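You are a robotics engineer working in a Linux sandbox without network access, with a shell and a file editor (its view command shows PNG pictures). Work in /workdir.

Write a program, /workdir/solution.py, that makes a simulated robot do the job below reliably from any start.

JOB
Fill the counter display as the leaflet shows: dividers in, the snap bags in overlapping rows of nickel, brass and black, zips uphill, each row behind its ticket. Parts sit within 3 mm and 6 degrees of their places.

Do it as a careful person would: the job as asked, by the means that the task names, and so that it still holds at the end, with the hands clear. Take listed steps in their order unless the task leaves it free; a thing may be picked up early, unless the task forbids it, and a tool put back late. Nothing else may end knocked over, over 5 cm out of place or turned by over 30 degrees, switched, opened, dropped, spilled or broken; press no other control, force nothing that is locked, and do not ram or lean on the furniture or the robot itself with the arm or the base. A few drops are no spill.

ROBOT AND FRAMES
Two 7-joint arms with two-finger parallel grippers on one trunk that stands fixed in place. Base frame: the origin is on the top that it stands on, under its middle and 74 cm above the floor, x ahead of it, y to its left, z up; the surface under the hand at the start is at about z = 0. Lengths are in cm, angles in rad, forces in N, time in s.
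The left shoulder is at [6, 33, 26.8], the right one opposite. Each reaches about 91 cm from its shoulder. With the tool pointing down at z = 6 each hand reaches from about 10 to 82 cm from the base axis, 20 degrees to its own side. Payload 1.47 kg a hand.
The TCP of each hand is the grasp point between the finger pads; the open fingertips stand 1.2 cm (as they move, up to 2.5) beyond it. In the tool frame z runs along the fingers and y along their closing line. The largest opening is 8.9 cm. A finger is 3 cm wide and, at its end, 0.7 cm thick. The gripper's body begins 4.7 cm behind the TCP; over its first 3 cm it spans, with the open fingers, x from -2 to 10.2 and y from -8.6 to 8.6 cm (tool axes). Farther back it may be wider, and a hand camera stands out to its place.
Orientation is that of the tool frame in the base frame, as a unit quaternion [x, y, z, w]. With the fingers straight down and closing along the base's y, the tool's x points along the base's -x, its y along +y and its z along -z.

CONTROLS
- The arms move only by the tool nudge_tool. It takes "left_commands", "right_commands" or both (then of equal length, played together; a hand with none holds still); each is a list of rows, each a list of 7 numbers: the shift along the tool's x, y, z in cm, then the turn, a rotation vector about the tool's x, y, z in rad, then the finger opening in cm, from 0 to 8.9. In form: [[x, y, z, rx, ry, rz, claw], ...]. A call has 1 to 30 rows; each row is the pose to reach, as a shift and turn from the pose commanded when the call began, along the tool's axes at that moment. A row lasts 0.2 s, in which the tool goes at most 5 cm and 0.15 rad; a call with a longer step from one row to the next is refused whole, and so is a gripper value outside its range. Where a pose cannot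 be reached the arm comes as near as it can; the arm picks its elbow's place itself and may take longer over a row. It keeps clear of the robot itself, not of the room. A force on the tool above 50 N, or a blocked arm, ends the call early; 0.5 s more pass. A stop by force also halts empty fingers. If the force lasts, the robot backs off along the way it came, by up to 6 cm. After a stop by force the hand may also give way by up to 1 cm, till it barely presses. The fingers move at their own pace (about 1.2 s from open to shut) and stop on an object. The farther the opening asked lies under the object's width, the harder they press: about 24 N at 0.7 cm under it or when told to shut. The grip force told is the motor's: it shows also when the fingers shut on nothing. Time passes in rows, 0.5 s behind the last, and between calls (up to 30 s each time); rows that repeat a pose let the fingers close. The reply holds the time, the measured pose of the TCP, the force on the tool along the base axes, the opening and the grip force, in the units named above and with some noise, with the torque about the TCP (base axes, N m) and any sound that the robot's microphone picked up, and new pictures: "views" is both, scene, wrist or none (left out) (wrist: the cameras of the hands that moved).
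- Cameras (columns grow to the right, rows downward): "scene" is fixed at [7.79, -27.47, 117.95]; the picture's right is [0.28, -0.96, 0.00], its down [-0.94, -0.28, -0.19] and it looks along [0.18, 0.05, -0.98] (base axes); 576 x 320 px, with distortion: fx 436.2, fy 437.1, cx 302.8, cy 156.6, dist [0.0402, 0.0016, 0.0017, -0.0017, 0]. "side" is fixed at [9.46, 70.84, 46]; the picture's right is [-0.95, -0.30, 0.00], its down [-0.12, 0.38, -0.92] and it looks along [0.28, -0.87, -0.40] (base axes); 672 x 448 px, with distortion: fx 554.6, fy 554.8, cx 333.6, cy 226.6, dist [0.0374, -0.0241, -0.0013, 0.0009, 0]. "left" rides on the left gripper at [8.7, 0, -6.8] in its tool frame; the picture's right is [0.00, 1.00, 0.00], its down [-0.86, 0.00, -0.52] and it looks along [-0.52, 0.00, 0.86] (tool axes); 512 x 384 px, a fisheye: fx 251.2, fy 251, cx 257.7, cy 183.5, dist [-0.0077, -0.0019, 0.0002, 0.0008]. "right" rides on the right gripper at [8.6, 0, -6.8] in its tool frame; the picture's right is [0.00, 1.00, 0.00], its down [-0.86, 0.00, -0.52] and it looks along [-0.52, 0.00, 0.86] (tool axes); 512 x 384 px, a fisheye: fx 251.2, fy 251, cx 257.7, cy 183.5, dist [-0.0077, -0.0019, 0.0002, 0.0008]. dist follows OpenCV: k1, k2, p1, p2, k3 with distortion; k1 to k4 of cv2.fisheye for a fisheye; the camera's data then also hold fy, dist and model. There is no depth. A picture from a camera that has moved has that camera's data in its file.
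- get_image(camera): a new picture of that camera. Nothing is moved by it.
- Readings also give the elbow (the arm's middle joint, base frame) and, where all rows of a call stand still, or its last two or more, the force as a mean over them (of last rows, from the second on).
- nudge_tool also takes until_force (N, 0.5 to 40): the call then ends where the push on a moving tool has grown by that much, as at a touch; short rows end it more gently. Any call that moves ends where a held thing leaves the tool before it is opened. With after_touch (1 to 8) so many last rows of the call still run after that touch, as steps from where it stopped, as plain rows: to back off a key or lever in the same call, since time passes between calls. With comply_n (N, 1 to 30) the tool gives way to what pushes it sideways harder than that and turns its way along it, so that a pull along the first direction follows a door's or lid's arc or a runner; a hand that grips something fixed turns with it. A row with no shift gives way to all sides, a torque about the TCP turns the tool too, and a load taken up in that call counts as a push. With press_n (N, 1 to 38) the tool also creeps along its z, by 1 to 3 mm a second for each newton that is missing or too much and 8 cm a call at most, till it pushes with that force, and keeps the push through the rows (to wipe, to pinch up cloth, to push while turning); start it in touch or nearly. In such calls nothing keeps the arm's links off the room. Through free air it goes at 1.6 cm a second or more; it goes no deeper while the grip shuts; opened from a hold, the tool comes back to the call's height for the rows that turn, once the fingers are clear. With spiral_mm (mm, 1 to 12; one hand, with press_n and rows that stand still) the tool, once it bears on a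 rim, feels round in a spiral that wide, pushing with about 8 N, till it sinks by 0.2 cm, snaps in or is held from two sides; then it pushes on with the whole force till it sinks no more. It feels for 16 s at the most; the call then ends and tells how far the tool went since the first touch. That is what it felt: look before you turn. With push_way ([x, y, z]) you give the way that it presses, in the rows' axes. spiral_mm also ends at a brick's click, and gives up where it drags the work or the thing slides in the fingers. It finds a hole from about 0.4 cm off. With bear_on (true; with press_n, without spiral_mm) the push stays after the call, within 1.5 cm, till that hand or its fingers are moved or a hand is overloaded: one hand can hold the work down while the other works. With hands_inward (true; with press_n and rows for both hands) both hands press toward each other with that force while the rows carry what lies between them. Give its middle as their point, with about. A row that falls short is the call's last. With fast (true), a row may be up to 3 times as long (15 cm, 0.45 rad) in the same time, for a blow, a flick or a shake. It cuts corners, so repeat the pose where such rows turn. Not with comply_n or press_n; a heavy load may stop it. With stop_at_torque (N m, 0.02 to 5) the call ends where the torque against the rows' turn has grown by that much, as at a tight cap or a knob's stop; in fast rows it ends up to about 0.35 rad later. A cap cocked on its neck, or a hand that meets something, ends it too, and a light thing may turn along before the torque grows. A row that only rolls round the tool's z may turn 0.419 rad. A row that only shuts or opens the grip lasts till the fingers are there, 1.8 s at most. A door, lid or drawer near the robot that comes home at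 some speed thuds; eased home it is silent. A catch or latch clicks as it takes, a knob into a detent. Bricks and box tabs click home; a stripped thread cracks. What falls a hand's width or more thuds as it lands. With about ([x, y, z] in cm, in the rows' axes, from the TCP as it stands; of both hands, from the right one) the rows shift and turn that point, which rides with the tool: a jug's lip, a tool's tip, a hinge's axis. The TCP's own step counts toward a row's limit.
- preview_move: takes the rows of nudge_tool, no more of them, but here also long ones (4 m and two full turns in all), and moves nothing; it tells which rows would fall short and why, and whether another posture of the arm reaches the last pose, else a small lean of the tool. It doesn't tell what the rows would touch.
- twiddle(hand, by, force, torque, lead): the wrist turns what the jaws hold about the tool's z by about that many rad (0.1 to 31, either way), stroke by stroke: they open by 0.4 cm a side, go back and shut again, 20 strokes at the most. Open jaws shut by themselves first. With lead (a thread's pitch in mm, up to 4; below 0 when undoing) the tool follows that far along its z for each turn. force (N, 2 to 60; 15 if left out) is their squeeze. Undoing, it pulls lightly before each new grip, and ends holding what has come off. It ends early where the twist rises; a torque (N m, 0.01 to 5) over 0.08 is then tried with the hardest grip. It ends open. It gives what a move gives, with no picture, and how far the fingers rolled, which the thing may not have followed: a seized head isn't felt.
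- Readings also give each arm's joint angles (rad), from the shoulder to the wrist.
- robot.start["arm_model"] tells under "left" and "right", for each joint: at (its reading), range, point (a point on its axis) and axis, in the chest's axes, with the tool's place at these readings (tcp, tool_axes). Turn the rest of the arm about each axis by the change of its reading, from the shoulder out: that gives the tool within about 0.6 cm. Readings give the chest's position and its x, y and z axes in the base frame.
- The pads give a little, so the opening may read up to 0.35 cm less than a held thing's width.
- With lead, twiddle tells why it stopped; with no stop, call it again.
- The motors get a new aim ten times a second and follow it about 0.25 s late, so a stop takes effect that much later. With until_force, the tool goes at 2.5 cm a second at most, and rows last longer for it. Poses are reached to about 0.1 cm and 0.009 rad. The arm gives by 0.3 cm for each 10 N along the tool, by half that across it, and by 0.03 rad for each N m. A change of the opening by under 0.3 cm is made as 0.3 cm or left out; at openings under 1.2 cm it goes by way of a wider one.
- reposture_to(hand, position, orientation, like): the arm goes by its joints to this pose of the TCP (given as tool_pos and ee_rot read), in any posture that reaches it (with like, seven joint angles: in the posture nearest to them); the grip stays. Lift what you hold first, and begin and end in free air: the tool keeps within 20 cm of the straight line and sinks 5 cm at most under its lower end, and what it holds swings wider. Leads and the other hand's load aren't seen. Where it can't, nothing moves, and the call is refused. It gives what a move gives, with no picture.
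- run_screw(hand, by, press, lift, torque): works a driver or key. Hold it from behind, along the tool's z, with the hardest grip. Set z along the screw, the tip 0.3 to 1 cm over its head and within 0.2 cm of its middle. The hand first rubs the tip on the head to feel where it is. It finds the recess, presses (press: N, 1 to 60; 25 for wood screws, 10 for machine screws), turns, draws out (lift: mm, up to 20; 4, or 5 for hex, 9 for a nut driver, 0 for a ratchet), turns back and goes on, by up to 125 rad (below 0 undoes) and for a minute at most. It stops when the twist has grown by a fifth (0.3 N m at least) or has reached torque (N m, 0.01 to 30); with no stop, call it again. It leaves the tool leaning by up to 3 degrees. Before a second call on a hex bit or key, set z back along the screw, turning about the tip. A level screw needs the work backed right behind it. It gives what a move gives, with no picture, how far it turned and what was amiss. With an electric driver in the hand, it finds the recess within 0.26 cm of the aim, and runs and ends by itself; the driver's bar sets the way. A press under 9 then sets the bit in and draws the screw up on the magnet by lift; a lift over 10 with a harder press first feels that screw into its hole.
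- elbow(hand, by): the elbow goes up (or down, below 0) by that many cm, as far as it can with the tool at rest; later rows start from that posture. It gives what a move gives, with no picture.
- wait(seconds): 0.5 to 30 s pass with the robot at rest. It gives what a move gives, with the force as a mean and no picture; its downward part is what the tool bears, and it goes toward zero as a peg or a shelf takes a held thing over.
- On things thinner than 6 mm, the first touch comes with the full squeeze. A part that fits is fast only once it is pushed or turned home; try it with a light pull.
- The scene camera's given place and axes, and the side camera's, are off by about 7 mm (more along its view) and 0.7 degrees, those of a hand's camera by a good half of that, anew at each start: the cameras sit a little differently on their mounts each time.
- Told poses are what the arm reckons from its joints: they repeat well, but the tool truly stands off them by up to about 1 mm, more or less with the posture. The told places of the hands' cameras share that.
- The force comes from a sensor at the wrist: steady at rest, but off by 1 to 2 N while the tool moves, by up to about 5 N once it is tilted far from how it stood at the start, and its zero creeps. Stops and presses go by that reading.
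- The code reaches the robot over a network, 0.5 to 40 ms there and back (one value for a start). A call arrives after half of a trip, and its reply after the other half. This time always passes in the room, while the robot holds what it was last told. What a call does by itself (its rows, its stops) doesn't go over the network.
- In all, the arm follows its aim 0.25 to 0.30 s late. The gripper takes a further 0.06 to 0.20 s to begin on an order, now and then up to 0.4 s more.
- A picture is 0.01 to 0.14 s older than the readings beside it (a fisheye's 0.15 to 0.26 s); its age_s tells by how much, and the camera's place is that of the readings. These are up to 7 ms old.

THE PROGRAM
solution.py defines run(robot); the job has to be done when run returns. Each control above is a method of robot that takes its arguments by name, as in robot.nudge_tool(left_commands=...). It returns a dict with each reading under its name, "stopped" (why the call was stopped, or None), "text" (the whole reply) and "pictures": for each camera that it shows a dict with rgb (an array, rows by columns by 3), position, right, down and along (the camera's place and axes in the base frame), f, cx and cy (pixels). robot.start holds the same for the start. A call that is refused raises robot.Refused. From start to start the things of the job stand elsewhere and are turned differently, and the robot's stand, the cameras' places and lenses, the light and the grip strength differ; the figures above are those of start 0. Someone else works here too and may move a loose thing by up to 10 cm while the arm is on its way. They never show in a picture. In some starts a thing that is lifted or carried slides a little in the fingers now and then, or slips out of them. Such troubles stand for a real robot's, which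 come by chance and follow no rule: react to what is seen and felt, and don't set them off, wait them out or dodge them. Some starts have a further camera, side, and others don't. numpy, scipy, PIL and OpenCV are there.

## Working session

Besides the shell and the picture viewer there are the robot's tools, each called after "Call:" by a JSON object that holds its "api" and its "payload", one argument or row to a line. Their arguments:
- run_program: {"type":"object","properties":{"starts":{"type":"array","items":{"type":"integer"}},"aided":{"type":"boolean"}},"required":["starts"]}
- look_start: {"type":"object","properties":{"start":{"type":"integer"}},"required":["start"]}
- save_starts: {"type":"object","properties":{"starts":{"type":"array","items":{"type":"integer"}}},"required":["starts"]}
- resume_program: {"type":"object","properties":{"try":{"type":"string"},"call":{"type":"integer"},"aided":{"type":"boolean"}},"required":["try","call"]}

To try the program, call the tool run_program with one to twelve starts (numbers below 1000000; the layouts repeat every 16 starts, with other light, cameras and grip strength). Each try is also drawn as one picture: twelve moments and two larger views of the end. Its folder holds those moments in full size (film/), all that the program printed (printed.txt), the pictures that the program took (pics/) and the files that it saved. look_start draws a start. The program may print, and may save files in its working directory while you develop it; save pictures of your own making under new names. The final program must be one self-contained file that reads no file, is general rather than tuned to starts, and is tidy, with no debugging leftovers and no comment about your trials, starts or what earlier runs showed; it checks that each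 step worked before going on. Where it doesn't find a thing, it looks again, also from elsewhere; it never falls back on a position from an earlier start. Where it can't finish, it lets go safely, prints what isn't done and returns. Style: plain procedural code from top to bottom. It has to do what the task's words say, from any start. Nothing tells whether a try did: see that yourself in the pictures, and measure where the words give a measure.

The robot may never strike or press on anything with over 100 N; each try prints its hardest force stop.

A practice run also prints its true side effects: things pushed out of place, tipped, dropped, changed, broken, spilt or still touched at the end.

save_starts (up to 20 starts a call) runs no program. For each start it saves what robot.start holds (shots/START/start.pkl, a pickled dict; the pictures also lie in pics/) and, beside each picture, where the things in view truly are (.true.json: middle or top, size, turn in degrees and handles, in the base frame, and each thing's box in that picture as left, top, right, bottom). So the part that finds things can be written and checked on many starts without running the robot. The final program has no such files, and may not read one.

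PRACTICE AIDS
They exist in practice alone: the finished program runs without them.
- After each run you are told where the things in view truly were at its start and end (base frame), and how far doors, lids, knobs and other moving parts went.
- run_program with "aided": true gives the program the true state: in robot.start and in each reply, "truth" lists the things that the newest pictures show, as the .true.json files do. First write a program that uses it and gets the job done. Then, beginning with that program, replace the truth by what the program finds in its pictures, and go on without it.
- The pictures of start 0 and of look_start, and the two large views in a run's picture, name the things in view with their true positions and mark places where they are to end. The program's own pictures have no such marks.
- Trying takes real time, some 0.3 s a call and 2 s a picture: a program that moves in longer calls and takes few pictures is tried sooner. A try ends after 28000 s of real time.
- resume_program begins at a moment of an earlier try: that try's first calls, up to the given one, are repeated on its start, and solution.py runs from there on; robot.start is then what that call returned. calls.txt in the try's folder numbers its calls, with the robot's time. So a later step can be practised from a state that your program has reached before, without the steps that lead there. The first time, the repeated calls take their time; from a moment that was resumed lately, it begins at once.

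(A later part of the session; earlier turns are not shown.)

```bash
cd /workdir/dev; cat p4_see.py
```

```text
# ---------------------------------------------------------------- finding things in pictures

# Layers of a picture: four measures, then colour classes that run from 0 to 1.
LIGHT, HAZE, TINT, GLARE, BLUE, YELLOW, GREY, WOOD, WHITE, DARK = range(10)


def ramp(values, low, high):
    return np.clip((values - low) / (high - low), 0, 1)


def layers(view):
    """The picture's colours, judged against the table's wood so that light and colour cast drop out."""
    if 'layers' not in view:
        rgb = cv2.GaussianBlur(view['rgb'].astype(np.float32), (0, 0), 0.6)
        tint = np.log((rgb[..., 2] + 6) / (rgb[..., 0] + 6))
        lit = (open_pixels(view) > 0) & (rgb.sum(2) > 120) & (rgb.max(2) < 250)
        counts, bins = np.histogram(tint[lit], 70, (-1.0, -0.3))
        likely = ndimage.gaussian_filter1d(counts + 1.0, 3) * np.exp(-((bins[1:] + 0.6) / 0.2) ** 2)
        tint -= bins[np.argmax(likely)]
        table = rgb[lit & (np.abs(tint) < 0.06)]
        wood = np.median(table, axis=0) if len(table) > 200 else np.array([155.0, 124.0, 84.0])
        haze = rgb[..., 2] / wood[2] - rgb[..., 0] / wood[0]
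        grey = ramp(tint, 0.15, 0.35) * ramp(tint, 0.85, 0.7)
        yellow = ndimage.grey_closing(ramp(haze, -0.02, -0.12) * ramp(tint, -0.05, -0.25), 5)
        glare = cv2.GaussianBlur((view['rgb'][..., 0] / wood[0]) ** 2.2, (0, 0), 0.6)
        light = 0.7 * np.sqrt(rgb.sum(2) / wood.sum())
        dark = ndimage.grey_closing(ramp(light, 0.58, 0.3) * ramp(tint, -0.2, -0.06), 5)
        view['layers'] = np.array([light, 0.5 * haze, 0.4 * tint, 0.3 * glare, ramp(tint, 0.8, 0.95), yellow, grey,
                                   ramp(np.abs(tint), 0.3, 0.17), ramp(haze, 0.1, 0.5) * grey, dark], np.float32)
    return view['layers']


def values_at(view, layer, points):
    """A layer's values at points of the room; nan where the picture doesn't show them."""
    pixels = project(view, points)
    return np.where(sample(open_pixels(view), pixels) > 0.99, sample(layers(view)[layer], pixels), np.nan)


def pattern(*groups):
    """A template from groups of (points, layer, weight of the whole group)."""
    return (np.vstack([g[0] for g in groups]), np.concatenate([[g[1]] * len(g[0]) for g in groups]),
            np.concatenate([[g[2] / len(g[0])] * len(g[0]) for g in groups]))


def outline(half_x, half_y, z, step):
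    xs, ys = (np.linspace(-h, h, int(2 * h / step) + 2) for h in (half_x, half_y))
    return np.r_[corners(xs, (-half_y, half_y), (z,)), corners((-half_x, half_x), ys[1:-1], (z,))]


def search(views, template, frame, reach, cell, yaws, blockers=(), count=1, spacing=3.0):
    """The best places and turns of a template in a frame's plane, within reach of its origin, as (score, pose)."""
    points, kinds, weights = template
    pad = int(np.hypot(points[:, 0], points[:, 1]).max() / cell) + 2
    xs, ys = (cell * np.arange(-int(r / cell) - pad, int(r / cell) + pad + 1) for r in np.broadcast_to(reach, 2))
    coarse = apply(frame, np.stack(np.broadcast_arrays(xs[::4, None], ys[None, ::4], 2.0), -1))
    clear = [cv2.resize((~hidden(v['camera'][0], coarse, blockers)).astype(np.float32), (len(ys), len(xs)))
             for v in views]
    maps = {}
    for z in np.unique(points[:, 2]):
        grid = apply(frame, np.stack(np.broadcast_arrays(xs[:, None], ys[None, :], z), -1))
        totals, shares = dict.fromkeys(kinds[points[:, 2] == z], 0.0), 0.003
        for view, free in zip(views, clear):
            pixels = project(view, grid).astype(np.float32)
            nearness = (30 / np.linalg.norm(grid - view['camera'][0], axis=-1)) ** 3
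            share = (sample(open_pixels(view), pixels) * free * nearness).astype(np.float32)
            shares = shares + share
            for kind in totals:
                totals[kind] = totals[kind] + share * sample(layers(view)[kind], pixels)
        maps.update({(z, kind): total / shares for kind, total in totals.items()})
    rows, cols = len(xs) - 2 * pad, len(ys) - 2 * pad
    best, best_yaw = np.full((rows, cols), -9.0, np.float32), np.zeros((rows, cols))
    for yaw in yaws:
        score = np.zeros((rows, cols), np.float32)
        steps = (points @ turn(Z, yaw).T / cell).round().astype(int) + pad
        for (i, j, _), z, kind, weight in zip(steps, points[:, 2], kinds, weights):
            score += np.float32(weight) * maps[z, kind][i:i + rows, j:j + cols]
        best_yaw[score > best] = yaw
        best = np.maximum(best, score)
    found = []
    for _ in range(count):
        i, j = np.unravel_index(np.argmax(best), best.shape)
        found.append((float(best[i, j]), chain(frame, flat_pose(xs[pad + i], ys[pad + j], best_yaw[i, j]))))
        best[np.hypot(np.arange(rows)[:, None] - i, np.arange(cols) - j) * cell < spacing] = -9
    return found


def degrees(low, high, step):
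    return np.radians(np.arange(low, high + step / 2, step))


def edge(a, b, across, layer, pieces, band=0.0, seen_from=(0, 0, 0)):
    """A straight edge that is brighter toward across or, with band, a dark (below 0: bright) stripe that half wide."""
    ends = np.linspace(a, b, pieces + 1)
    return np.array([[*ends[i], *ends[i + 1], *across, *seen_from, layer, band] for i in range(pieces)], float)


def measure(view, pose, edges, reach, blockers):
    """Where a picture shows the edges: their middles, the pixels found, the pixel normals and the contrasts."""
    middle, eye = (edges[:, :3] + edges[:, 3:6]) / 2, view['camera'][0]
    facing = (((apply(invert(pose), eye) - middle) * edges[:, 9:12]).sum(1) > 1.3) | ~edges[:, 9:12].any(1)
    points = apply(pose, np.linspace(edges[:, :3], edges[:, 3:6], 7, axis=1))
    line = project(view, points)
    seen = (sample(open_pixels(view), line) > 0.99) & ~hidden(eye, points, blockers)
    along = line[:, -1] - line[:, 0]
    length = np.linalg.norm(along, axis=1)
    normal = along[:, ::-1] * [-1, 1] / (length[:, None] + 1e-9)
    scale = ((project(view, apply(pose, middle + 0.1 * edges[:, 6:9])) - line[:, 3]) * normal).sum(1) / 0.1
    use = facing & seen[:, 1:-1].all(1) & (length > 0.8) & (np.abs(scale) > 2.5)
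    if not use.any():
        return np.zeros((0, 3)), np.zeros((0, 2)), np.zeros((0, 2)), np.zeros(0)
    line, normal = line[use], (normal * np.sign(scale)[:, None])[use]
    layer, band, index = edges[use, 12].astype(int), edges[use, 13], np.arange(use.sum())
    half, steps = np.maximum(np.abs(scale[use] * band), 0.9), np.arange(-reach, reach + 0.01, 0.25)
    image = np.dstack(layers(view)[:4])

    def rise_at(offset, sign):
        ends = []
        for side in (1, -1):
            spots = line[:, :, None] + (steps + offset[:, None] + side)[:, None, :, None] * normal[:, None, None]
            spots = spots.astype(np.float32).reshape(len(index), -1, 2)
            values = cv2.remap(image, spots[..., 0], spots[..., 1], cv2.INTER_CUBIC, borderMode=cv2.BORDER_REPLICATE)
            ends.append(values.reshape(len(index), 7, len(steps), 4).mean(1))
        return sign[:, None] * (ends[0] - ends[1])[index, :, layer]

    stripe = (rise_at(half, np.sign(band)) + rise_at(-half, -np.sign(band))) / 2
    response = np.where(band[:, None] == 0, rise_at(0 * half, np.ones(len(index))), stripe)
    top = np.argmax(response, 1)
    k = np.clip(top, 1, len(steps) - 2)
    before, peak, after = (response[index, k + d] for d in (-1, 0, 1))
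    offset = steps[k] + 0.25 * np.clip((before - after) / (2 * (before - 2 * peak + after) - 1e-9), -1, 1)
    return middle[use], line[:, 3] + offset[:, None] * normal, normal, np.where(top == k, peak, 0)


def fit(view, first, edges, reaches, slack, blockers=(), own=()):
    """Fit a thing's edges to a picture; slack is how far each of its six coordinates is likely to be off.

    Returns the pose, the share of the edges in sight that agree with it, and their number."""
    values, slack, pose = np.zeros(6), np.array(slack, float), first

    def misses(values):
        pose = chain(first, (values[:3], rotmat(values[3:])))
        return pose, ((project(view, apply(pose, middle)) - pixel) * normal).sum(1)

    def cost(values):
        miss = misses(values)[1][strong] / width
        return np.r_[np.sign(miss) * np.sqrt(np.log1p(miss ** 2)) * max(width / 0.3, 1), values / slack]

    for reach in reaches:
        middle, pixel, normal, contrast = measure(view, pose, edges, reach, [*blockers, *(placed(pose, s) for s in own)])
        strong, width = contrast > 0.025, reach / 5
        if strong.sum() < 3:
            return pose, 0.0, 0
        values = least_squares(cost, values, x_scale=slack, max_nfev=10).x
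        pose, miss = misses(values)
    agree = strong & (np.abs(miss) < 1)
    return pose, agree.mean(), int(agree.sum())


# ---------------------------------------------------------------- the display and the leaflets

def ramp_z(tier, y):
    return FLOOR_Z + (y - RAMP_Y[tier]) * np.tan(SLOPE)


def display_edges():
    rows = []
    for side in (-1, 1):
        x = side * SLOT_X
        for tier, (near, far, pieces) in enumerate([(-7, -3.9, 3), (-1.2, 1.9, 3), (4.6, 10.2, 5)]):
            rows.append(edge([x, near, ramp_z(tier, near)], [x, far, ramp_z(tier, far)], X, LIGHT, pieces, 0.205))
        rows.append(edge([side * 12.56, -9, 3.32], [side * 12.56, 8, 3.32], -side * X, HAZE, 10, 0, -side * X))
    for x in LANE_X.values():
        for tier, y in enumerate(STRIP_Y):
            z = ramp_z(tier, y)
            rows.append(edge([x - 3.3, y, z], [x + 3.3, y, z], [0, -0.93, -0.37], LIGHT, 4))
        mouth = np.array([x, POCKET_Y, POCKET_Z])
        rows.append(edge(mouth - 2.6 * X, mouth + 2.6 * X, Y, LIGHT, 4, 0.24))
        rows.append(edge(mouth + [-3.2, -0.68, 0], mouth + [3.2, -0.68, 0], Y, HAZE, 4, 0, 5 * Y))
        for end in (-X, X):
            rows.append(edge(mouth + 3.11 * end - 0.12 * Y, mouth + 3.11 * end + 0.12 * Y, end, LIGHT, 1))
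            rows.append(edge(mouth + 3.57 * end - 0.5 * Y, mouth + 3.57 * end + 0.5 * Y, -end, LIGHT, 1, 0, end / 3))
    rows.append(edge([-12, 11.38, 4.51], [12, 11.38, 4.51], -Y, HAZE, 12, 0, -Y))
    rows.append(edge([-12, -11.35, 0], [12, -11.35, 0], Z, HAZE, 12, 0, -Y))
    return np.vstack(rows)


def display_solids():
    boxes = [((-12.45, 12.45), (-11.3, 11.3), (0, 0.35)), ((-12.45, 12.45), (11.1, 11.3), (0, 4.45)),
             ((-12.45, 12.45), (-9.5, -9.3), (0, 2.6)), ((-12.45, -12.25), (-9.5, 11.3), (0, 3.25)),
             ((12.25, 12.45), (-9.5, 11.3), (0, 3.25))]
    ramps = [[[x, y, z] for x in (-12.2, 12.2) for y in RAMP_Y[k:k + 2] for z in (0, ramp_z(k, y) - 0.05)]
             for k in range(3)]
    return [solid(corners(*box)) for box in boxes] + [solid(np.array(points)) for points in ramps]


DISPLAY_EDGES, DISPLAY_SOLIDS = display_edges(), display_solids()
DISPLAY_PATTERN = pattern((outline(11.7, 10.4, 3.0, 2.0), BLUE, 1), (outline(13.6, 12.4, 3.0, 2.0), BLUE, -1))
LEAFLET = solid(np.array([[x, y, z] for x in (-22.5, 22.5) for y, z in ((-10.7, 0), (4.5, 27.5), (10, 0))]))
LEAFLET_PATTERN = pattern(
    (corners(np.linspace(-20, 20, 15), (-8.8,), (0.5,)), WOOD, -0.4),
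    (np.array([[x, -9.4 + 0.553 * z, z] for x in (-20, -10, 0, 10, 20) for z in (4, 9, 16, 24)]), WOOD, -0.6),
    (corners(np.linspace(-20, 20, 15), (-10.8,), (0.5,)), WOOD, 0.6),
    (np.array([[x, -9.4 + 0.553 * z, z] for x in (-22.2, 22.2) for z in (0.5, 4, 9)]), WOOD, 0.4))
FLAT = (1, 1, 0.1, 0.003, 0.003, 0.1)
FREE = (1, 1, 0.5, 0.02, 0.02, 0.1)


def fit_display(st, view, guess, reaches, slack=FLAT, blockers=()):
    """The display's pose and how well it agrees with the picture."""
    contents = [placed(spot, part['solid']) for part, spot in st['done']]
    pose, share, count = fit(view, guess, DISPLAY_EDGES, reaches, slack, [*st['stand'], *blockers],
                             DISPLAY_SOLIDS + contents)
    return pose, share if count >= 12 else 0.0


def spot_display(st, view, centre, blockers=()):
    """Search a picture for the display, as it last stood or turned any way. Returns its pose, or None."""
    found = search([view], DISPLAY_PATTERN, flat_pose(*centre[:2], 0), 16, 0.3, degrees(0, 178, 2), (), 3, 1.5)
    reach = np.clip(250 / np.linalg.norm(view['camera'][0] - centre), 6, 12)
    rounds = [[turned(rough, k * np.pi / 2) for k in range(4)] for score, rough in found if score > 0.3]
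    for roughs in rounds + [[st['display']]] * bool(st['display']):
        fits = [fit_display(st, view, rough, (reach, reach, 4, 2), FREE, blockers) for rough in roughs]
        pose, share = max(fits, key=lambda f: f[1])
        if share > 0.7:
            return pose
    return None


def level(pose):
    return flat_pose(*pose[0][:2], yaw_of(pose[1]))


def calibrate(st, hand, sightings):
    """Work out a hand camera's mounting error from the display's poses in several pictures."""
    seen = [(view['told'], chain(invert(view['camera']), pose)) for view, pose in sightings]

    def misses(values):
        mount, display = (values[:3], rotmat(values[3:6])), invert(flat_pose(*values[6:]))
        gaps = [chain(display, chain(chain(told, mount), local)) for told, local in seen]
        return np.concatenate([values[:3] / 0.3, values[3:6] / 0.006, values[9:] / 0.05]
                              + [np.r_[shift / 0.06, rotvec(rot) / 0.003] for shift, rot in gaps])

    last = sightings[-1][1]
    values = least_squares(misses, np.r_[np.zeros(6), last[0][:2], yaw_of(last[1]), 0], loss='soft_l1', f_scale=3).x
    st['mount'][hand], st['display'] = values[:6], flat_pose(*values[6:9])


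# ---------------------------------------------------------------- the parts

COLOUR = {'nickel': GREY, 'brass': YELLOW, 'black': GREY}
PILE_INSIDE = np.r_[outline(1.9, 2.5, 1.0, 0.8), outline(0.9, 1.3, 1.0, 1.2)]
PILE_AROUND = outline(2.9, 3.5, 1.0, 0.8)
PILE_RIM = {colour: pattern(*[(outline(2.3 + d, 2.93 + d, 0.9, 0.3), colour, -0.5 * np.sign(d))
                              for d in (-0.3, -0.12, 0.12, 0.3)]) for colour in (GREY, YELLOW)}
FLAP_INSIDE = np.r_[corners(np.linspace(-2, 2, 11), (4.8,), (0.9,)), corners((-2.2, 2.2), np.r_[3.5:4.8:5j], (0.9,))]
FLAP_AROUND = np.r_[corners(np.linspace(-2, 2, 11), (5.6,), (0.9,)), corners((-2.95, 2.95), np.r_[3.5:4.8:5j], (0.9,))]
DIVIDER_TOP = np.r_[corners(np.r_[-9.6:-2.6:8j, 2.6:9.6:8j], (0,), (3.2,)), corners(np.r_[-1.2:1.2:4j], (0,), (5.0,))]
TICKET_FACE = corners(np.linspace(-2.6, 2.6, 7), (0,), (2.4, 3.1, 3.8))
TICKET_AROUND = np.r_[corners(np.linspace(-2.6, 2.6, 5), (-1.2, 1.2), (3.1,)), corners((-3.7, 3.7), (0,), (2.4, 3.1, 3.8))]


def top_edges(stretches, band):
    """The top of an upright plate as a stripe seen from above, from its stretches as (from, to, height)."""
    return np.vstack([edge([a, 0, z], [b, 0, z], Y, LIGHT, round((b - a) / 1.1), band) for a, b, z in stretches])


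def grip_on(heading, pitch, tip, reach=2.35):
    """The tool's pose in a part's frame, from the lowest point of the fingertips."""
    rot = tool_down(heading, pitch)
    return np.array(tip, float) + 1.5 * abs(np.sin(pitch)) * Z - reach * rot[:, 2], rot


def divider():
    top = np.vstack([top_edges([(-9.7, -2.6, 3.2), (-1.3, 1.3, 5.0), (2.6, 9.7, 3.2)], -0.15)]
                    + 5 * [edge([10 * end, -0.08, 3.2], [10 * end, 0.08, 3.2], -end * X, LIGHT, 1) for end in (-1, 1)])
    sides = [edge([3 * end, 0.15 * side, 3.2], [9.7 * end, 0.15 * side, 3.2], -side * Y, GLARE, 10)
             for end in (-1, 1) for side in (-1, 1)]
    ends = 7 * [edge([10 * end, -0.08, 3.2], [10 * end, 0.08, 3.2], -end * X, GLARE, 1) for end in (-1, 1)]
    beside = np.r_[DIVIDER_TOP + 0.9 * Y, DIVIDER_TOP - 0.9 * Y]
    within, beyond = (corners((-b, -a, a, b), (0,), (3.2,)) for a, b in ((9.4, 9.8), (10.3, 10.8)))
    return {'name': 'divider', 'kind': 'divider', 'finish': None,
            'pattern': pattern((DIVIDER_TOP, WHITE, 0.8), (beside, WHITE, -1.2), (within, WHITE, 0.5), (beyond, WHITE, -0.5)),
            'yaws': degrees(0, 178, 2), 'look': (21, -0.45, (0.35, -0.35)),
            'edges': top, 'top edges': top, 'held edges': np.vstack(sides + ends), 'seen from above': X + Y,
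            'grips': [(4 * abs(pitch), grip_on(heading, pitch, (0, 0, 2.95)))
                      for heading in (0, np.pi) for pitch in (0, -0.2, 0.2, -0.4)],
            'open': 2.0, 'shut': 0.0, 'width': 0.3, 'release': 1.4, 'camera floor': 6.2, 'lead': 0, 'aside': 0,
            'way in': ((-0.2, 5.3), (-0.2, 4.5), (-0.2, 2.9), (0.08, 2.9), (0.03, -0.15)), 'allowed': 0.7, 'top': 5.0,
            'tries': ((0, 0), (0.15, 0), (-0.15, 0), (0, 0.1), (0, -0.1), (0.3, 0), (-0.3, 0)),
            'points': corners(np.linspace(-10, 10, 7), (0,), (0.4, 3.2)),
            'solid': solid(np.r_[corners((-10, 10), (-0.35, 0.35), (0.4, 3.3)),
                                 corners((-1.7, 1.7), (-0.35, 0.35), (5.1,))])}


def ticket(finish):
    """Each finish has a layer in which it stands out from the wood, as brighter (1) or darker (-1)."""
    colour, layer, sign = {'nickel': (GREY, TINT, 1), 'brass': (YELLOW, HAZE, -1), 'black': (DARK, LIGHT, -1)}[finish]
    rim = [edge([3.03 * end, 0, 1.8], [3.03 * end, 0, 3.9], -sign * end * X, layer, 3) for end in (-1, 1)]
    rim.append(edge([-2.8, 0, 4.13], [2.8, 0, 4.13], -sign * Z, layer, 5))
    held = []
    for end in (-X, X):
        held += [edge(3 * end + 0.7 * Z, 3 * end + 3.7 * Z, Y, layer, 3, -0.1 * sign, end),
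                 edge(3 * end + [0, -0.05, 0.4], 3 * end + [0, 0.05, 0.4], -sign * end, layer, 1, 0, 4 * end),
                 edge(0.2 * end + 4 * Z, 2.8 * end + 4 * Z, Y, layer, 4, -0.1 * sign),
                 edge(3 * end + [0, -0.05, 4], 3 * end + [0, 0.05, 4], -sign * end, layer, 1, 0, -4 * end)]
    return {'name': finish + ' ticket', 'kind': 'ticket', 'finish': finish,
            'pattern': pattern((TICKET_FACE, colour, 1), (TICKET_AROUND, colour, -1.2)),
            'yaws': degrees(0, 175, 5), 'look': (20, 0.25, (1.25, 1.57, 1.9)),
            'edges': np.vstack(rim), 'held edges': np.vstack(held), 'seen from above': 0 * Y,
            'top edges': top_edges([(-2.7, 2.7, 4.0)], 0.1 if finish == 'black' else -0.1),
            'grips': [(3 * abs(pitch), grip_on(heading, pitch, (2.4 * np.cos(heading) * -pitch, 0, 2.1)))
                      for heading in (0, np.pi) for pitch in (0, -0.25, 0.25, -0.5, 0.5, -0.7)],
            'open': 2.0, 'shut': 0.0, 'width': 0.2, 'release': 1.3, 'camera floor': 5.6, 'lead': 0, 'aside': -1.6,
            'way in': ((-1.6, 4.0), (0, 1.8), (0, -0.1)), 'allowed': 0.55, 'top': 4.0, 'tries': ((0, 0), (0.2, 0), (-0.2, 0)),
            'points': corners((-3, 0, 3), (0,), (0.4, 4.0)),
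            'solid': solid(corners((-3.3, 3.3), (-0.4, 0.4), (0.4, 4.1)))}


def bag(finish, tier=0):
    """Beside the dividers' tabs, the fingers must lean toward the bag's foot for the knuckles to stay clear."""
    colour = COLOUR[finish]
    leans = (0.19, 0.36, 0.52) if tier else (0.19, 0.36, 0.52, 0.75, 0)
    return {'name': finish + ' bag', 'kind': 'bag', 'finish': finish,
            'pattern': pattern((PILE_INSIDE, colour, 1), (PILE_AROUND, colour, -1)),
            'yaws': degrees(0, 170, 10), 'look': (18, -0.45, (0.8, 1.57, 2.35)),
            'grips': [(12 * (lean - 0.19) ** 2, grip_on(side * np.pi / 2, -side * lean, (0, 0, 0.25), 2.3))
                      for side in (1, -1) for lean in leans],
            'open': 6.8, 'shut': 4.15, 'width': 4.8, 'release': 5.4, 'camera floor': 6.2, 'lead': 1.0, 'aside': 0,
            'seen from above': X, 'points': corners((-2.6, 2.6), (-3.3, 1, 5.5), (0, 1.8)),
            'solid': solid(corners((-2.6, 2.6), (-3.3, 3.6), (-0.1, 1.8)))}


def shine(views, pose, inside, around, percentile):
    """How bright a part is against what lies around it."""
    ratios = []
    for view in views:
        part, rest = (values_at(view, LIGHT, apply(pose, points)) for points in (inside, around))
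        if np.isfinite(part).mean() > 0.6 and np.isfinite(rest).mean() > 0.3:
            ratios.append((np.nanpercentile(part, percentile) / np.nanmedian(rest)) ** 2)
    return np.median(ratios) if ratios else np.nan


def wrong_finish(part, views, pose):
    """Nickel and black share a tint; they differ in brightness."""
    if part['finish'] not in ('nickel', 'black'):
        return False
    if part['kind'] == 'bag':
        bright = shine(views, pose, PILE_INSIDE, outline(3.1, 3.7, 1.0, 0.8), 70) / 0.68
    else:
        bright = shine(views, pose, TICKET_FACE, TICKET_AROUND, 50) / 0.42
    return bright < 1 if part['finish'] == 'nickel' else bright > 1


def flap(view, pose):
    """How clearly the clear film of a zip flap stands out beyond the pile's +y end."""
    steps = values_at(view, HAZE, apply(pose, FLAP_INSIDE)) - values_at(view, HAZE, apply(pose, FLAP_AROUND))
    return np.nanmedian(steps) if np.isfinite(steps).sum() > 7 else np.nan


def fit_pile(view, part, rough, reach, swing_degrees):
    """A pile's exact pose near a rough one, as (score, pose)."""
    yaws = degrees(-swing_degrees, swing_degrees, 1.0)
    return search([view], PILE_RIM[COLOUR[part['finish']]], rough, reach, 0.05, yaws)[0]
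```

```bash
cd /workdir/dev; sed -n 1,260p p5_job.py
```

```text
# ---------------------------------------------------------------- looking around

SWEEP = ((0, 0), (4, 28), (4, -28), (-14, 36), (-14, -36), (18, -34), (18, 30), (-16, 0))
ZONE = 52.0
HOVER = 7.5


def look_any(st, target, distance, headings=None, pitch=-0.45):
    return (look(st, st['main'], target, distance, headings, pitch)
            or look(st, other(st['main']), target, distance, headings, pitch))


def sweep(st, distance, offsets):
    """Pictures of the table around the display."""
    views = [look_any(st, st['display'][0] + [*offset, 0], distance) for offset in offsets]
    return [view for view in views if view]


def find_display(st):
    """Find the display roughly with the fixed camera, then exactly from above. Returns that view."""
    for attempt in range(3):
        scene = make_view(st['robot'].get_image(camera='scene')['pictures']['scene'])
        found = search([scene], DISPLAY_PATTERN, flat_pose(40, 0, 0), (40, 100), 0.7, degrees(0, 175, 5), (), 2, 15)
        places = [pose[0] for score, pose in found if score > 0.15]
        if attempt == 2:
            places += [np.array([32.0, y, 0]) for y in (0, -25, 25, -50, 50, -75, 75)]
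        for place in places:
            st['main'] = min(HANDS, key=lambda h: apart(place, st['arms'][h]['base']))
            view = look(st, st['main'], place, 42)
            pose = view and spot_display(st, view, place)
            if pose:
                st['display'] = level(pose)
                return view
        take_over(st, HANDS[attempt % 2])
        park(st, HANDS[attempt % 2])
    raise Setback('the display is nowhere to be seen')


def calibrate_hand(st, hand):
    """Picture the display from all sides, to learn how a hand's camera sits on its mount."""
    sightings = []
    for quarter in range(4):
        headings = yaw_of(st['display'][1]) + quarter * np.pi / 2 + np.array([-0.4, 0.4])
        view = look(st, hand, st['display'][0] + 2 * Z, 25, headings, -0.1)
        pose = view and spot_display(st, view, st['display'][0])
        if pose:
            sightings = [s for s in sightings if apart(s[1][0], pose[0]) < 1.5] + [(view, pose)]
            st['display'] = level(pose)
    if len(sightings) < 2:
        raise Setback(f"the {hand} hand's camera can't make out the display")
    calibrate(st, hand, sightings)
    note('calibrated', hand, len(sightings), st['mount'][hand], st['display'][0], np.degrees(yaw_of(st['display'][1])))  #dbg
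    st['calibrated'].append(hand)
    return [view for view, _ in sightings]


def survey(st):
    """Map the table from high up, then calibrate the camera of the hand that is nearer to the display.

    Whatever lies beyond the mapped zone counts as tall."""
    for hand in HANDS:
        rise(st, hand, HIGH)
    views = [find_display(st), *sweep(st, 44, SWEEP[1:3])]
    beyond = flat_pose(65, st['display'][0][1], 0)
    for score, rough in search(views, LEAFLET_PATTERN, beyond, (20, 40), 0.7, degrees(-150, -30, 3)):
        note('leaflet %.2f' % score, rough[0], np.degrees(yaw_of(rough[1])))  #dbg
        if score > 0.55:
            exact = search(views, LEAFLET_PATTERN, rough, 2, 0.25, degrees(-4, 4, 1))[0][1]
            st['tall'].append(placed(exact, LEAFLET))
    st['tall'] += [solid(corners((20, 100), beyond[0][1] + side * np.array([ZONE + 3, 160]), (0, 28))) for side in (-1, 1)]
    st['surveyed'] = True
    views += calibrate_hand(st, st['main'])
    st['views'] = [remount(view, st['mount'][view['hand']]) for view in views]


def is_loose(st, pose, views):
    """Whether a place lies on the open table, near the display and with bare wood around it."""
    local = apply(invert(st['display']), pose[0])
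    wood = np.concatenate([values_at(view, WOOD, apply(pose, outline(4.6, 4.6, 0.3, 1.0))) for view in views])
    return ((abs(local[0]) > 13 or abs(local[1]) > 12) and abs(pose[0][1] - st['display'][0][1]) < ZONE
            and clearance(pose[0] + Z, tall_solids(st)) > 0.3 and (wood > 0.5).sum() > 0.4 * np.isfinite(wood).sum())


def candidates(st, part, views, centre, reach, count):
    """Places on the open table that look like the part, as (score, pose), the best first."""
    found = search(views, part['pattern'], flat_pose(*centre[:2], 0), reach, 0.2, part['yaws'], tall_solids(st), count)
    found = [(score - 0.3 * wrong_finish(part, views, pose), pose) for score, pose in found if is_loose(st, pose, views)]
    return sorted([f for f in found if f[0] > 0.42], key=lambda f: -f[0])


def guesses(st, part):
    """Likely places of a part: from the first pictures of the table, then from new ones."""
    taken = [placed(pose, kind['solid']) for kind, pose in st['emptied']]
    found = [f for f in candidates(st, part, st['views'], st['display'][0], (36, ZONE), 24)
             if clearance(f[1][0] + Z, taken) > 0.8]
    note('guesses', part['name'], ['%.2f (%.0f,%.0f)' % (s, *p[0][:2]) for s, p in found[:5]])  #dbg
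    yield from [pose for kind, pose in st['emptied'][::-1] if kind['kind'] == part['kind'] == 'ticket'][:1]
    yield from [pose for score, pose in found[:3] if score > 0.7 * found[0][0]]
    for offset in SWEEP:
        for view in sweep(st, 34, [offset]):
            found = candidates(st, part, [view], view['camera'][0], 26, 12)
            note('sweep', offset, ['%.2f (%.0f,%.0f)' % (s, *p[0][:2]) for s, p in found[:5]])  #dbg
            yield from [pose for _, pose in found[:2]]


def refine(part, view, rough, edges):
    """A standing or lying part's exact pose near a rough one, or None if it isn't there."""
    if part['kind'] == 'bag':
        score, pose = fit_pile(view, part, rough, 0.9, 12)
        note('  pile %.2f' % score, pose[0], truth_error(part, pose))  #dbg
        return pose if score > 0.18 else None
    pose, share, count = fit(view, rough, part[edges], (6, 4, 2), (0.5, 0.5, 0.03, 0.002, 0.002, 0.05))
    note('  plate %.2f %d' % (share, count), pose[0], truth_error(part, pose))  #dbg
    least_share, least_count = (0.55, 3) if edges == 'top edges' else (0.7, 6)
    return level(pose) if share >= least_share and count >= least_count else None


def recognise(st, part, view, near):
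    """The exact pose of such a part in a picture, near the given place if there are several, or None."""
    for _, rough in sorted(candidates(st, part, [view], near, 16, 10), key=lambda f: apart(f[1][0], near) / 40 - f[0])[:3]:
        rough = search([view], part['pattern'], rough, 0.6, 0.1, degrees(-6, 6, 1.5))[0][1]
        pose = refine(part, view, rough, 'edges')
        if pose and not wrong_finish(part, [view], pose):
            return pose
    return None


def inspect(st, part, guess):
    """Look closely at a likely place. Returns the part's pose, with a bag's zip toward +y, or None."""
    distance, pitch, slants = part['look']
    used = []
    for _ in range(4):
        headings = [yaw_of(guess[1]) + half + slant for half in (0, np.pi) for slant in slants]
        headings = [h for h in headings if all(abs(wrap(h - u)) > 0.15 for u in used)]
        view = look_any(st, guess[0] + 2 * Z, distance, headings, pitch) or look_any(st, guess[0] + Z, distance + 7)
        pose = view and recognise(st, part, view, guess[0])
        if pose is None:
            return None
        if apart(pose[0], guess[0]) < 4 and abs(wrap(yaw_of(pose[1]) - yaw_of(guess[1]), np.pi)) < 0.5:
            if part['kind'] != 'bag':
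                return pose
            ahead, behind = flap(view, pose), flap(view, turned(pose, np.pi))
            note('  flap %.3f %.3f shine %.2f' % (ahead, behind, shine([view], pose, PILE_INSIDE, outline(3.1, 3.7, 1.0, 0.8), 70)))  #dbg
            if max(ahead, behind) > 0.012 and max(ahead, behind) > 2.5 * min(ahead, behind):
                return pose if ahead > behind else turned(pose, np.pi)
            used.append(np.arctan2(-view['tool'][1][1, 0], -view['tool'][1][0, 0]))
        guess = pose
    return None


def track_display(st, view, blockers=(), trust=1.0):
    """Bring the display's pose up to date from a picture. Returns whether the picture showed it."""
    pose, share = fit_display(st, view, level(st['display']), (7, 4, 2), FLAT, blockers)
    if share < 0.65:
        pose = spot_display(st, view, st['display'][0], blockers)
    note('  display %.2f' % share, pose and pose[0], pose and np.degrees(yaw_of(pose[1])).round(2))  #dbg
    if pose is None:
        return False
    change = pose[0] - st['display'][0]
    st['display'] = shifted(pose, (trust - 1) * change) if np.linalg.norm(change) < 0.3 else pose
    return True


def bare(view, pose):
    """What share of the table under and around a bag at this pose is bare in the picture."""
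    wood = values_at(view, WOOD, apply(pose, corners(np.r_[-4.5:4.5:10j], np.r_[-4:6:11j], (0.9,))))
    return np.nan_to_num(wood, nan=0.7).mean()


# ---------------------------------------------------------------- picking and placing

def reach_for(st, hand, pose, gap, floor):
    """Postures in which the hand can come straight down to the pose with its camera above the floor's height."""
    refused = [hand == h and np.linalg.norm(pose[0] - p[0]) < 1.5 and np.linalg.norm(rotvec(pose[1].T @ p[1])) < 0.12
               for h, p in st['refused']]
    if any(refused) or apply(pose, [10.2, 0, -5.9])[2] < floor:
        return []
    return postures(st, hand, [shifted(pose, HOVER * Z), pose], gap)


def choose(st, part, source, targets):
    """The easiest way to take a part to one of the targets, as (hand, grip, postures at the source, target)."""
    best, least = None, np.inf
    ways = [(penalty + 3 * (hand != st['main']), hand, grip) for hand in HANDS for penalty, grip in part['grips']]
    for penalty, hand, grip in sorted(ways, key=lambda w: w[0]):
        if penalty > least:
            break
        picks = reach_for(st, hand, chain(source, grip), part['open'], part['camera floor'])
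        for extra, target in targets:
            if not picks or penalty + picks[0][0] + extra > least:
                continue
            puts = reach_for(st, hand, chain(chain(st['display'], target), grip), part['release'], 5.3)
            for pick, put in ((a, b) for a in picks for b in puts):
                cost = penalty + extra + pick[0] + put[0] + effort(pick[1], put[1])
                if cost < least:
                    best, least = (hand, grip, [(p[0] + (p is not pick), p[1]) for p in picks], target), cost
    return best


def approach(st, hand, pose, options, aside=0):
    """Bring the hand over a pose that it can come down to. A pose that the robot won't take isn't chosen again."""
    if not (travel(st, hand, shifted(pose, HOVER * Z + aside), options) and can_slide(st, hand, pose)):
        st['refused'].append((hand, pose))
        raise Setback(f"the {hand} hand can't get there")


def lower(st, hand, goal, force):
    """Go down gently till something firm is in the way. Returns how far the hand stays above the goal."""
    short = np.inf
    for _ in range(4):
        arrived = slide(st, hand, goal, 0.4, until_force=force)
        before, short = short, st['aim'][hand][0][2] - goal[0][2]
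        note('  lower short %.2f' % short, st['now'][hand + '_contact_force']) if not arrived else 0  #dbg
        if arrived or short < 0.3 or before - short < 0.25:
            break
    return short


def let_go(st, hand, gap):
    """Open the fingers and draw the hand up."""
    st['load'] = None
    set_gap(st, hand, gap)
    rise(st, hand, st['aim'][hand][0][2] + HOVER + 1, 1.5)


def held_pose(part, view, hold):
    """A plate's pose in the hand as the picture shows it; it may have slid down."""
    expected = chain(view['tool'], hold)
    for sag in (2.0, 0.02):
        pose, share, count = fit(view, expected, part['held edges'], (9, 5, 3, 2), (0.4, 0.1, sag, 0.003, 0.003, 0.02))
        if -1.8 < pose[0][2] - expected[0][2] < -0.4:
            break
    note('  held %.2f %d' % (share, count), chain(invert(expected), pose)[0], np.degrees(rotvec(chain(invert(expected), pose)[1])), view['gap'], 'TRUE', truth_held(part, expected))  #dbg
    if part['kind'] == 'divider' and share < 0.78:
        raise Setback("the divider doesn't sit straight in the fingers")
    return chain(invert(view['tool']), pose) if share >= 0.6 else hold


def pick(st, part, source, plan, failures=0):
    """Grasp and lift a part, every other time with the fingers less wide. Returns its pose in the hand."""
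    hand, grip, options, _ = plan
    opening = part['release'] + 0.3 if failures % 2 else part['open']
    if hand not in st['calibrated']:
        calibrate_hand(st, hand)
    take_over(st, hand)
    set_gap(st, hand, opening)
    approach(st, hand, chain(source, grip), options)
    seen = refine(part, snap(st, hand), source, 'top edges') or (failures >= 2 and source)
    shift, rot = chain(invert(source), seen or source)
    if not seen or np.linalg.norm(shift) > 0.85:
        raise Setback(f"the {part['name']} is no longer where it was")
    seen = chain(source, (shift * part['seen from above'], rot if part['kind'] == 'divider' else np.eye(3)))
    at = chain(seen, grip)
    if lower(st, hand, at, 5) > 0.6 or abs(set_gap(st, hand, part['shut']) - part['width']) > part['width'] / 10 + 0.1:
        note('  missed', gap_now(st, hand))  #dbg
        let_go(st, hand, opening)
        raise Setback(f"the fingers missed the {part['name']}")
    note('  gripped', gap_now(st, hand), st['now'][hand + '_grip_force'], st['now'][hand + '_contact_force'])  #dbg
    hold = invert(grip)
    st['emptied'].append((part, seen))
```

```bash
cd /workdir/dev; sed -n 260,500p p5_job.py; cat dbg.py; cat rep.sh; cat dv.py
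```

```text
    st['emptied'].append((part, seen))
    st['load'] = {**part, 'from': at, 'points': apply(hold, part['points']),
                  'least gap': gap_now(st, hand) - min(0.35, part['width'] / 2)}
    slide(st, hand, shifted(st['aim'][hand], 1.5 * Z), 0.5)
    rise(st, hand, at[0][2] + HOVER + 0.5)
    return hold


def hover(st, part, hand, hold, target, heights=()):
    """Hold a part over its target and picture both, then from the lower heights. Returns the tool's pose at the target."""
    heights, at = list(heights), chain(chain(st['display'], target), invert(hold))
    for round_number in range(len(heights) + 4):
        over, here = shifted(at, st['display'][1] @ [0, part['aside'], 0]), st['aim'][hand]
        if apart(over[0], here[0]) > 1.8 or np.linalg.norm(rotvec(at[1].T @ here[1])) > 0.1:
            rise(st, hand, at[0][2] + HOVER)
            approach(st, hand, at, reach_for(st, hand, at, part['release'], 0), over[0] - at[0])
        elif heights:
            slide(st, hand, shifted(over, heights.pop(0) * Z), 1.5)
        elif round_number:
            return at
        view = snap(st, hand)
        seen = hold if part['kind'] == 'bag' else held_pose(part, view, hold)
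        load = placed(chain(view['tool'], seen), part['solid'])
        if not track_display(st, view, [load], 0.5 if part['kind'] == 'bag' else 1.0):
            raise Setback('the display is out of sight')
        seat = apply(st['display'], target[0]), level(st['display'])[1] @ target[1]
        at = chain(seat, invert(seen))
    raise Setback('the display keeps moving')


def feel_for_slot(st, hand):
    """Let the hand feel its way round on a rim until the ticket sinks into the slot."""
    still = [[0, 0, 0, 0, 0, 0, st['gap'][hand]]] * 2
    reply = st['robot'].nudge_tool(**{hand + '_commands': still}, press_n=6, spiral_mm=5,
                                   push_way=(-st['aim'][hand][1][2]).tolist())
    note('  spiral', pose_now({'now': reply}, hand)[0] - pose_now(st, hand)[0], reply['time_s'] - st['now']['time_s'])  #dbg
    settle(st, hand, reply, pose_now(st, hand))


def press_home(st, part, hand, target):
    """Let go of a plate and press on its top with the shut fingers. Returns how far it stands too high."""
    here = st['aim'][hand]
    tips = apply(here, hand_points(0.0))[:, 2].min()
    top = shifted(here, (target[0][2] + part['top'] - tips) * Z)
    if tips < WALL_Z:
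        slide(st, hand, shifted(here, (WALL_Z - tips) * Z), 0.3)
    st['load'] = None
    set_gap(st, hand, part['release'])
    rise(st, hand, top[0][2] + 1.6, 1.0)
    set_gap(st, hand, 0.0)
    high = lower(st, hand, shifted(top, -0.8 * Z), 4) - 0.8
    note('  stands high by %.2f' % high)  #dbg
    rise(st, hand, top[0][2] + 2.0, 1.0)
    if high < -0.45:
        raise Setback(f"the {part['name']} has slipped over")
    return high


def insert(st, part, hand, hold, target):
    """Lower a plate into its slot, a little to one side after another if it catches."""
    for shift in part['tries']:
        at = hover(st, part, hand, hold, chain(target, ([*shift, 0], np.eye(3))), [part['way in'][0][1]])
        *way, seat = [shifted(at, st['display'][1] @ [0, back, height]) for back, height in part['way in']]
        if all(lower(st, hand, goal, 3.5) < 0.4 for goal in way[1:]):
            if lower(st, hand, seat, 3.5) > part['allowed'] and part['kind'] == 'ticket':
                feel_for_slot(st, hand)
            held, load = st['aim'][hand], st['load']
            if held[0][2] - seat[0][2] < part['allowed']:
                if press_home(st, part, hand, target) < 0.35:
                    return
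                set_gap(st, hand, part['release'])
                lower(st, hand, held, 4)
                set_gap(st, hand, part['shut'])
                st['load'] = load
        note('  insert failed', shift)  #dbg
        rise(st, hand, way[0][0][2], 0.5)
    raise Setback(f"the {part['name']} won't go into its slot")


def deliver(st, part, hand, hold, target):
    if part['kind'] == 'bag':
        at = hover(st, part, hand, hold, target)
        if not slide(st, hand, shifted(at, 4 * Z), 1.5) or lower(st, hand, at, 4) > 1.5:
            raise Setback(f"something is in the way of the {part['name']}")
        let_go(st, hand, part['release'])
    else:
        insert(st, part, hand, hold, target)
        rise(st, hand, st['aim'][hand][0][2] + HOVER - 2)


def set_down(st, hand, pose):
    """Put the load down with the tool at the pose or, if the hand can't get there, right below it."""
    load = st['load']
    rise(st, hand, pose[0][2] + HOVER)
    if not travel(st, hand, shifted(pose, HOVER * Z), reach_for(st, hand, pose, load['release'], 0)):
        pose = shifted(st['aim'][hand], (pose[0][2] - st['aim'][hand][0][2]) * Z)
    lower(st, hand, pose, 4)
    let_go(st, hand, load['release'])


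def relay(st, part, source, targets):
    """Carry a bag to a bare place from which it can be taken to a target. Returns its new pose, or None."""
    places = [pose for kind, pose in st['emptied'] if kind['kind'] == 'bag' and apart(pose[0], source[0]) > 9]
    for place in sorted(places, key=lambda p: apart(p[0], source[0])):
        ends = [(0, chain(invert(st['display']), pose)) for pose in (place, turned(place, np.pi))
                if choose(st, part, pose, targets)]
        plan = choose(st, part, source, ends)
        view = plan and look_any(st, place[0], 22)
        if view and bare(view, place) > 0.93:
            hold, place = pick(st, part, source, plan), chain(st['display'], plan[3])
            note('  relay to', place[0])  #dbg
            set_down(st, plan[0], chain(place, invert(hold)))
            return place
    return None


def drag(st, part, source, targets):
    """Draw a bag, with the fingertips on it, to where there is room to grasp it. Returns its new pose, or None."""
    goals = [shifted(source, length * way) for length in (4, 6.5) for way in RING]
    goals.sort(key=lambda goal: -bare(st['view'], goal) - 0.05 * min(clearance(goal[0] + Z, tall_solids(st)), 9))
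    presses = [grip_on(heading, pitch, (0, 0, 1.7), 2.42) for pitch in (0, 0.12, 0.3, -0.3)
               for heading in np.arange(8) * np.pi / 4]
    for goal in [goal for goal in goals[:12] if choose(st, part, goal, targets)][:5] or goals[:2]:
        for hand, press in ((hand, press) for hand in (st['main'], other(st['main'])) for press in presses):
            at = chain(source, press)
            options = postures(st, hand, [shifted(at, HOVER * Z), at, chain(goal, press)], 0.0)
            if options:
                take_over(st, hand)
                set_gap(st, hand, 0.0)
                if travel(st, hand, shifted(at, HOVER * Z), options):
                    lower(st, hand, shifted(at, -0.6 * Z), 3)
                    slide(st, hand, shifted(st['aim'][hand], -0.2 * Z))
                    note('  drag', goal[0] - source[0], st['aim'][hand][0] - at[0], st['now'][hand + '_contact_force'])  #dbg
                    slide(st, hand, shifted(st['aim'][hand], goal[0] - source[0]), 0.5)
                    note('  dragged', st['now'][hand + '_contact_force'])  #dbg
                    let_go(st, hand, 0.0)
                    return goal
    return None


def misfit(st, part, view, spot):
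    """How far a part sits from its spot in the display: sideways, lengthways and turned."""
    expected = chain(st['display'], spot)
    if part['kind'] == 'bag':
        score, pose = fit_pile(view, part, expected, 1.2, 14)
    else:
        pose, score, _ = fit(view, expected, part['top edges'], (6, 4, 2), (0.3, 0.3, 0.3, 0.01, 0.02, 0.03))
    shift, rot = chain(invert(expected), pose)
    note('  misfit %.2f' % score, shift, np.degrees(rotvec(rot)), 'TRUE', truth_in_display(part, spot))  #dbg
    return score, shift, rot


def attempt(st, part, source, targets, failures):
    """Take a part one step on. Returns the target that it is now on, or else where to look for it next."""
    plan = choose(st, part, source, targets)
    note(part['name'], 'at', source[0], 'plan', plan and (plan[0], plan[1][1][:, 2], plan[2][0][1]))  #dbg
    if part['kind'] == 'bag' and (plan is None or failures == 3):
        return None, (plan is None and relay(st, part, source, targets)) or drag(st, part, source, targets)
    if plan is None:
        return None, None
    hold = pick(st, part, source, plan, failures)
    deliver(st, part, plan[0], hold, plan[3])
    return plan[3], None


def fill(st, part, spots):
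    """Fetch a part and put it on one of the spots, given as (cost, pose in the display's frame)."""
    targets = [(cost, chain(spot, (part['lead'] * Y, np.eye(3)))) for cost, spot in spots]
    failures = 0
    for guess in guesses(st, part):
        while guess and failures < 7:
            source = inspect(st, part, guess)
            if not source:
                break
            if part['kind'] == 'ticket' and source[1][:, 1] @ source[0] < 0:
                source = turned(source, np.pi)
            try:
                target, guess = attempt(st, part, source, targets, failures)
            except Setback as reason:
                note('SETBACK', reason)  #dbg
                target, guess = None, source
                if 'slipped' in str(reason): after_slip(st, part)  #dbg
                if st['load']:
                    set_down(st, st['working'], st['load']['from'])
            if target:
                spot = chain(target, (-part['lead'] * Y, np.eye(3)))
                st['done'].append((part, spot))
                view = snap(st, st['working'])
                track_display(st, view, trust=0.5)
                misfit(st, part, view, spot)
                return
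            failures += 1
        if failures == 7:
            break
    raise Setback(f"no {part['name']} can be found and reached")


def bag_spot(finish, tier):
    rot = turn(X, SLOPE)
    return np.array([LANE_X[finish], RAMP_Y[tier], FLOOR_Z]) + rot @ [0, 3.5, 0.12], rot


def begin(robot):
    start = robot.start
    st = {'robot': robot, 'now': start, 'arms': {h: read_arm(start, h) for h in HANDS}, 'tall': [], 'done': [],
          'display': None, 'refused': [], 'emptied': [], 'calibrated': [], 'surveyed': False, 'working': None, 'load': None,
          'gap': dict.fromkeys(HANDS, 8.9), 'mount': {h: np.zeros(6) for h in HANDS}, 'dice': np.random.default_rng(0)}
    st['aim'] = {h: pose_now(st, h) for h in HANDS}
    st['lens'] = {h: chain(invert(st['aim'][h]), make_view(start['pictures'][h])['told']) for h in HANDS}
    st['stand'] = stand_solids(st)
    return st


def divider_spots(st):
    free = [x for x in (-SLOT_X, SLOT_X) if all(abs(spot[0][0] - x) > 1 for _, spot in st['done'])]
    return [(0, flat_pose(x, 0.9, yaw, 0.2)) for x in free for yaw in (np.pi / 2, -np.pi / 2)]


def ticket_spots(finish):
    return [(4 * half, flat_pose(LANE_X[finish], POCKET_Y, half * np.pi, 0.2)) for half in (0, 1)]


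def run(robot):
    st = begin(robot)
    watch(st)  #dbg
    try:
        survey(st)
        for _ in range(2):
            fill(st, divider(), divider_spots(st))
        for tier in (2, 1, 0):
            for finish in FINISHES:
                fill(st, bag(finish, tier), [(0, bag_spot(finish, tier))])
        for finish in ('brass', 'black', 'nickel'):
            fill(st, ticket(finish), ticket_spots(finish))
        park(st, st['working'])
    except Setback as reason:
        print('Not finished:', reason)
    finally:  #dbg
        finish_log(st)  #dbg




import pickle, time
np.set_printoptions(suppress=True, linewidth=220, precision=2, floatmode='fixed')
LOG = []; TR = {'last': [], 'all': {}, 'st': None}; OUT = []
def note(*a):
    st = TR['st']
    OUT.append('[%d|%.0f] ' % (len(LOG) - 1, st['now']['time_s'] if st else 0) + ' '.join(str(x) for x in a))
    open('notes.txt', 'a').write(OUT[-1] + '\n')
def truth_pose(t):
    return flat_pose(*t['centre'][:2], np.radians(t['yaw']), t['centre'][2])
def _match(part):
    key = {'divider': 'row divider', 'bag': '%s snap bag' % part['finish'], 'ticket': '%s ticket' % part['finish']}[part['kind']]
    return [t for t in TR['last'] if t['name'] == key]
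def truth_error(part, pose):
    T = _match(part)
    if not T: return ''
    t = min(T, key=lambda t: apart(t['centre'], pose[0])); P = truth_pose(t)
    if part['kind'] == 'divider': P = turned(P, np.pi / 2)
    d = chain(invert(P), pose)
    return 'err %s %.1f' % (d[0][:2], np.degrees(wrap(yaw_of(d[1]), np.pi)))
def truth_in_display(part, spot):
    T = _match(part); D = [t for t in TR['last'] if t['name'] == 'counter display']
    if not T or not D: return ''
    D = level(truth_pose(D[0]))
    if abs(wrap(yaw_of(D[1]) - yaw_of(TR['st']['display'][1]))) < 0.02: D = flat_pose(*D[0][:2], yaw_of(TR['st']['display'][1]))
    t = min(T, key=lambda t: apart(apply(invert(D), t['centre']), spot[0])); d = chain(invert(D), truth_pose(t))
    return '%s yaw %.0f tilt %s' % (d[0], np.degrees(yaw_of(d[1])), t['tilt'])
def truth_held(part, expected):
    T = _match(part)
    if not T: return ''
    mid = apply(expected, {'divider': [0, 0, 2.7], 'ticket': [0, 0, 2.2], 'bag': [0, 1.0, 0.9]}[part['kind']])
    t = min(T, key=lambda t: np.linalg.norm(np.array(t['centre']) - mid))
    return '%s tilt %s' % ((np.array(t['centre']) - mid) @ expected[1], t['tilt'])
def watch(st):
    TR['st'] = st; robot = st['robot']; TR['t0'] = time.time()
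    def wrapm(name):
        f = getattr(robot, name)
        def g(**k):
            try: r = f(**k)
            except robot.Refused as e:
                note('REFUSED', name, str(e)[:60], joints_now(st, k['hand']) if 'hand' in k else '', np.array(k.get('like', [])), np.array(k.get('position', []))); raise
            if r.get('stopped') and 'as was asked' not in r['stopped']: note('STOP', name, r['stopped'][:200])
            for l in r.get('text', '').split('\n'):
                if ('short' in l and name != 'preview_move') or 'sound' in l.lower() or 'hear' in l.lower(): note('TEXT', l[:200])
            if name == 'get_image' and 'truth' in r: TR['last'] = r['truth']
            return r
        setattr(robot, name, g)
    for n in ('nudge_tool', 'reposture_to', 'get_image', 'wait', 'preview_move'): wrapm(n)
_snap = snap
def snap(st, hand):
    v = _snap(st, hand)
    LOG.append(dict(view={k: x for k, x in v.items()}, truth=TR['last'], told_tool=pose_now(st, hand), t=st['now']['time_s'], joints=joints_now(st, hand), display=st.get('display')))
    return v
def finish_log(st):
    keep = {k: v for k, v in st.items() if k not in ('robot', 'now', 'views', 'view')}
    pickle.dump(LOG, open('log.pkl', 'wb')); pickle.dump(keep, open('st.pkl', 'wb'))
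    print('real %.0f s, %d pictures, %d done' % (time.time() - TR['t0'], len(LOG), len(st['done'])))
def after_slip(st, part):
    hand = st['working']
    note('SLIP', part['name'], 'tool', pose_now(st, hand)[0], 'lifts', len(st['emptied']))
    st['robot'].wait(seconds=1.0)
    for cam in ('scene', hand):
        r = st['robot'].get_image(camera=cam)
        note('   after', cam, [(t['name'], t['centre'], t['yaw'], t['tilt']) for t in r.get('truth', []) if part['name'].split()[-1] in t['name'] and (part['finish'] or '') in t['name']])
def restore(robot, run, done, hand='right', gap=0.0, emptied=None):
    st = pickle.load(open('/workdir/runs/%s/st.pkl' % run, 'rb')); L = pickle.load(open('/workdir/runs/%s/log.pkl' % run, 'rb'))
    fresh = lambda p: divider() if p['kind'] == 'divider' else ticket(p['finish']) if p['kind'] == 'ticket' else bag(p['finish'])
    st.update(robot=robot, now=robot.start, load=None, refused=[], working=hand, done=[(fresh(p), s) for p, s in st['done'][:done]],
              emptied=[(fresh(p), s) for p, s in st['emptied'][:done if emptied is None else emptied]])
    st['aim'] = {h: pose_now(st, h) for h in HANDS}; st['gap'][hand] = gap; st['stand'] = stand_solids(st)
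    st['display'] = [e for e in L if e['t'] <= robot.start['time_s'] + 6][-1]['display']
    st['views'] = [remount({k: v for k, v in e['view'].items() if k != 'layers'}, st['mount'][e['view']['hand']]) for e in L[:7]]
    watch(st)
    return st
#!/bin/bash
# short report of runs
for d in /workdir/runs/$1*; do echo "== $d"; grep -E "SETBACK|SLIP|after |insert failed|TEXT|STOP reposture|calibrated|spiral|drag |relay|stray" $d/notes.txt | cut -c1-${2:-170}; echo "refused: $(grep -c REFUSED $d/notes.txt)"; done
import pickle,sys,glob,os,time
for f in ('p1_geom','p2_arm','p3_cam','p4_see','p5_job'):
    if os.path.exists(f'/workdir/dev/{f}.py'): exec(compile(open(f'/workdir/dev/{f}.py').read(),f,'exec'))
def note(*a): print(*a)
def truth_error(*a): return ""
truth_in_display=truth_held=truth_error
from cam import save,tile,up
np.set_printoptions(suppress=True,linewidth=200,precision=3)
def load(run): return pickle.load(open(glob.glob(f'/workdir/runs/{run}*/log.pkl')[0],'rb'))
def rect(view,pose,xr,yr,res):
    a=np.arange(xr[0],xr[1],res); b=np.arange(yr[1],yr[0],-res)
    P=apply(pose,np.stack(np.broadcast_arrays(a[None,:],b[:,None],0.0),-1))
    m=project(view,P).astype(np.float32)
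    return cv2.remap(view['rgb'],m[...,0],m[...,1],cv2.INTER_CUBIC)
def label(im,t,col=(255,255,0)):
    im=np.ascontiguousarray(im).copy(); cv2.putText(im,str(t),(3,12),0,0.4,col,1); return im
```

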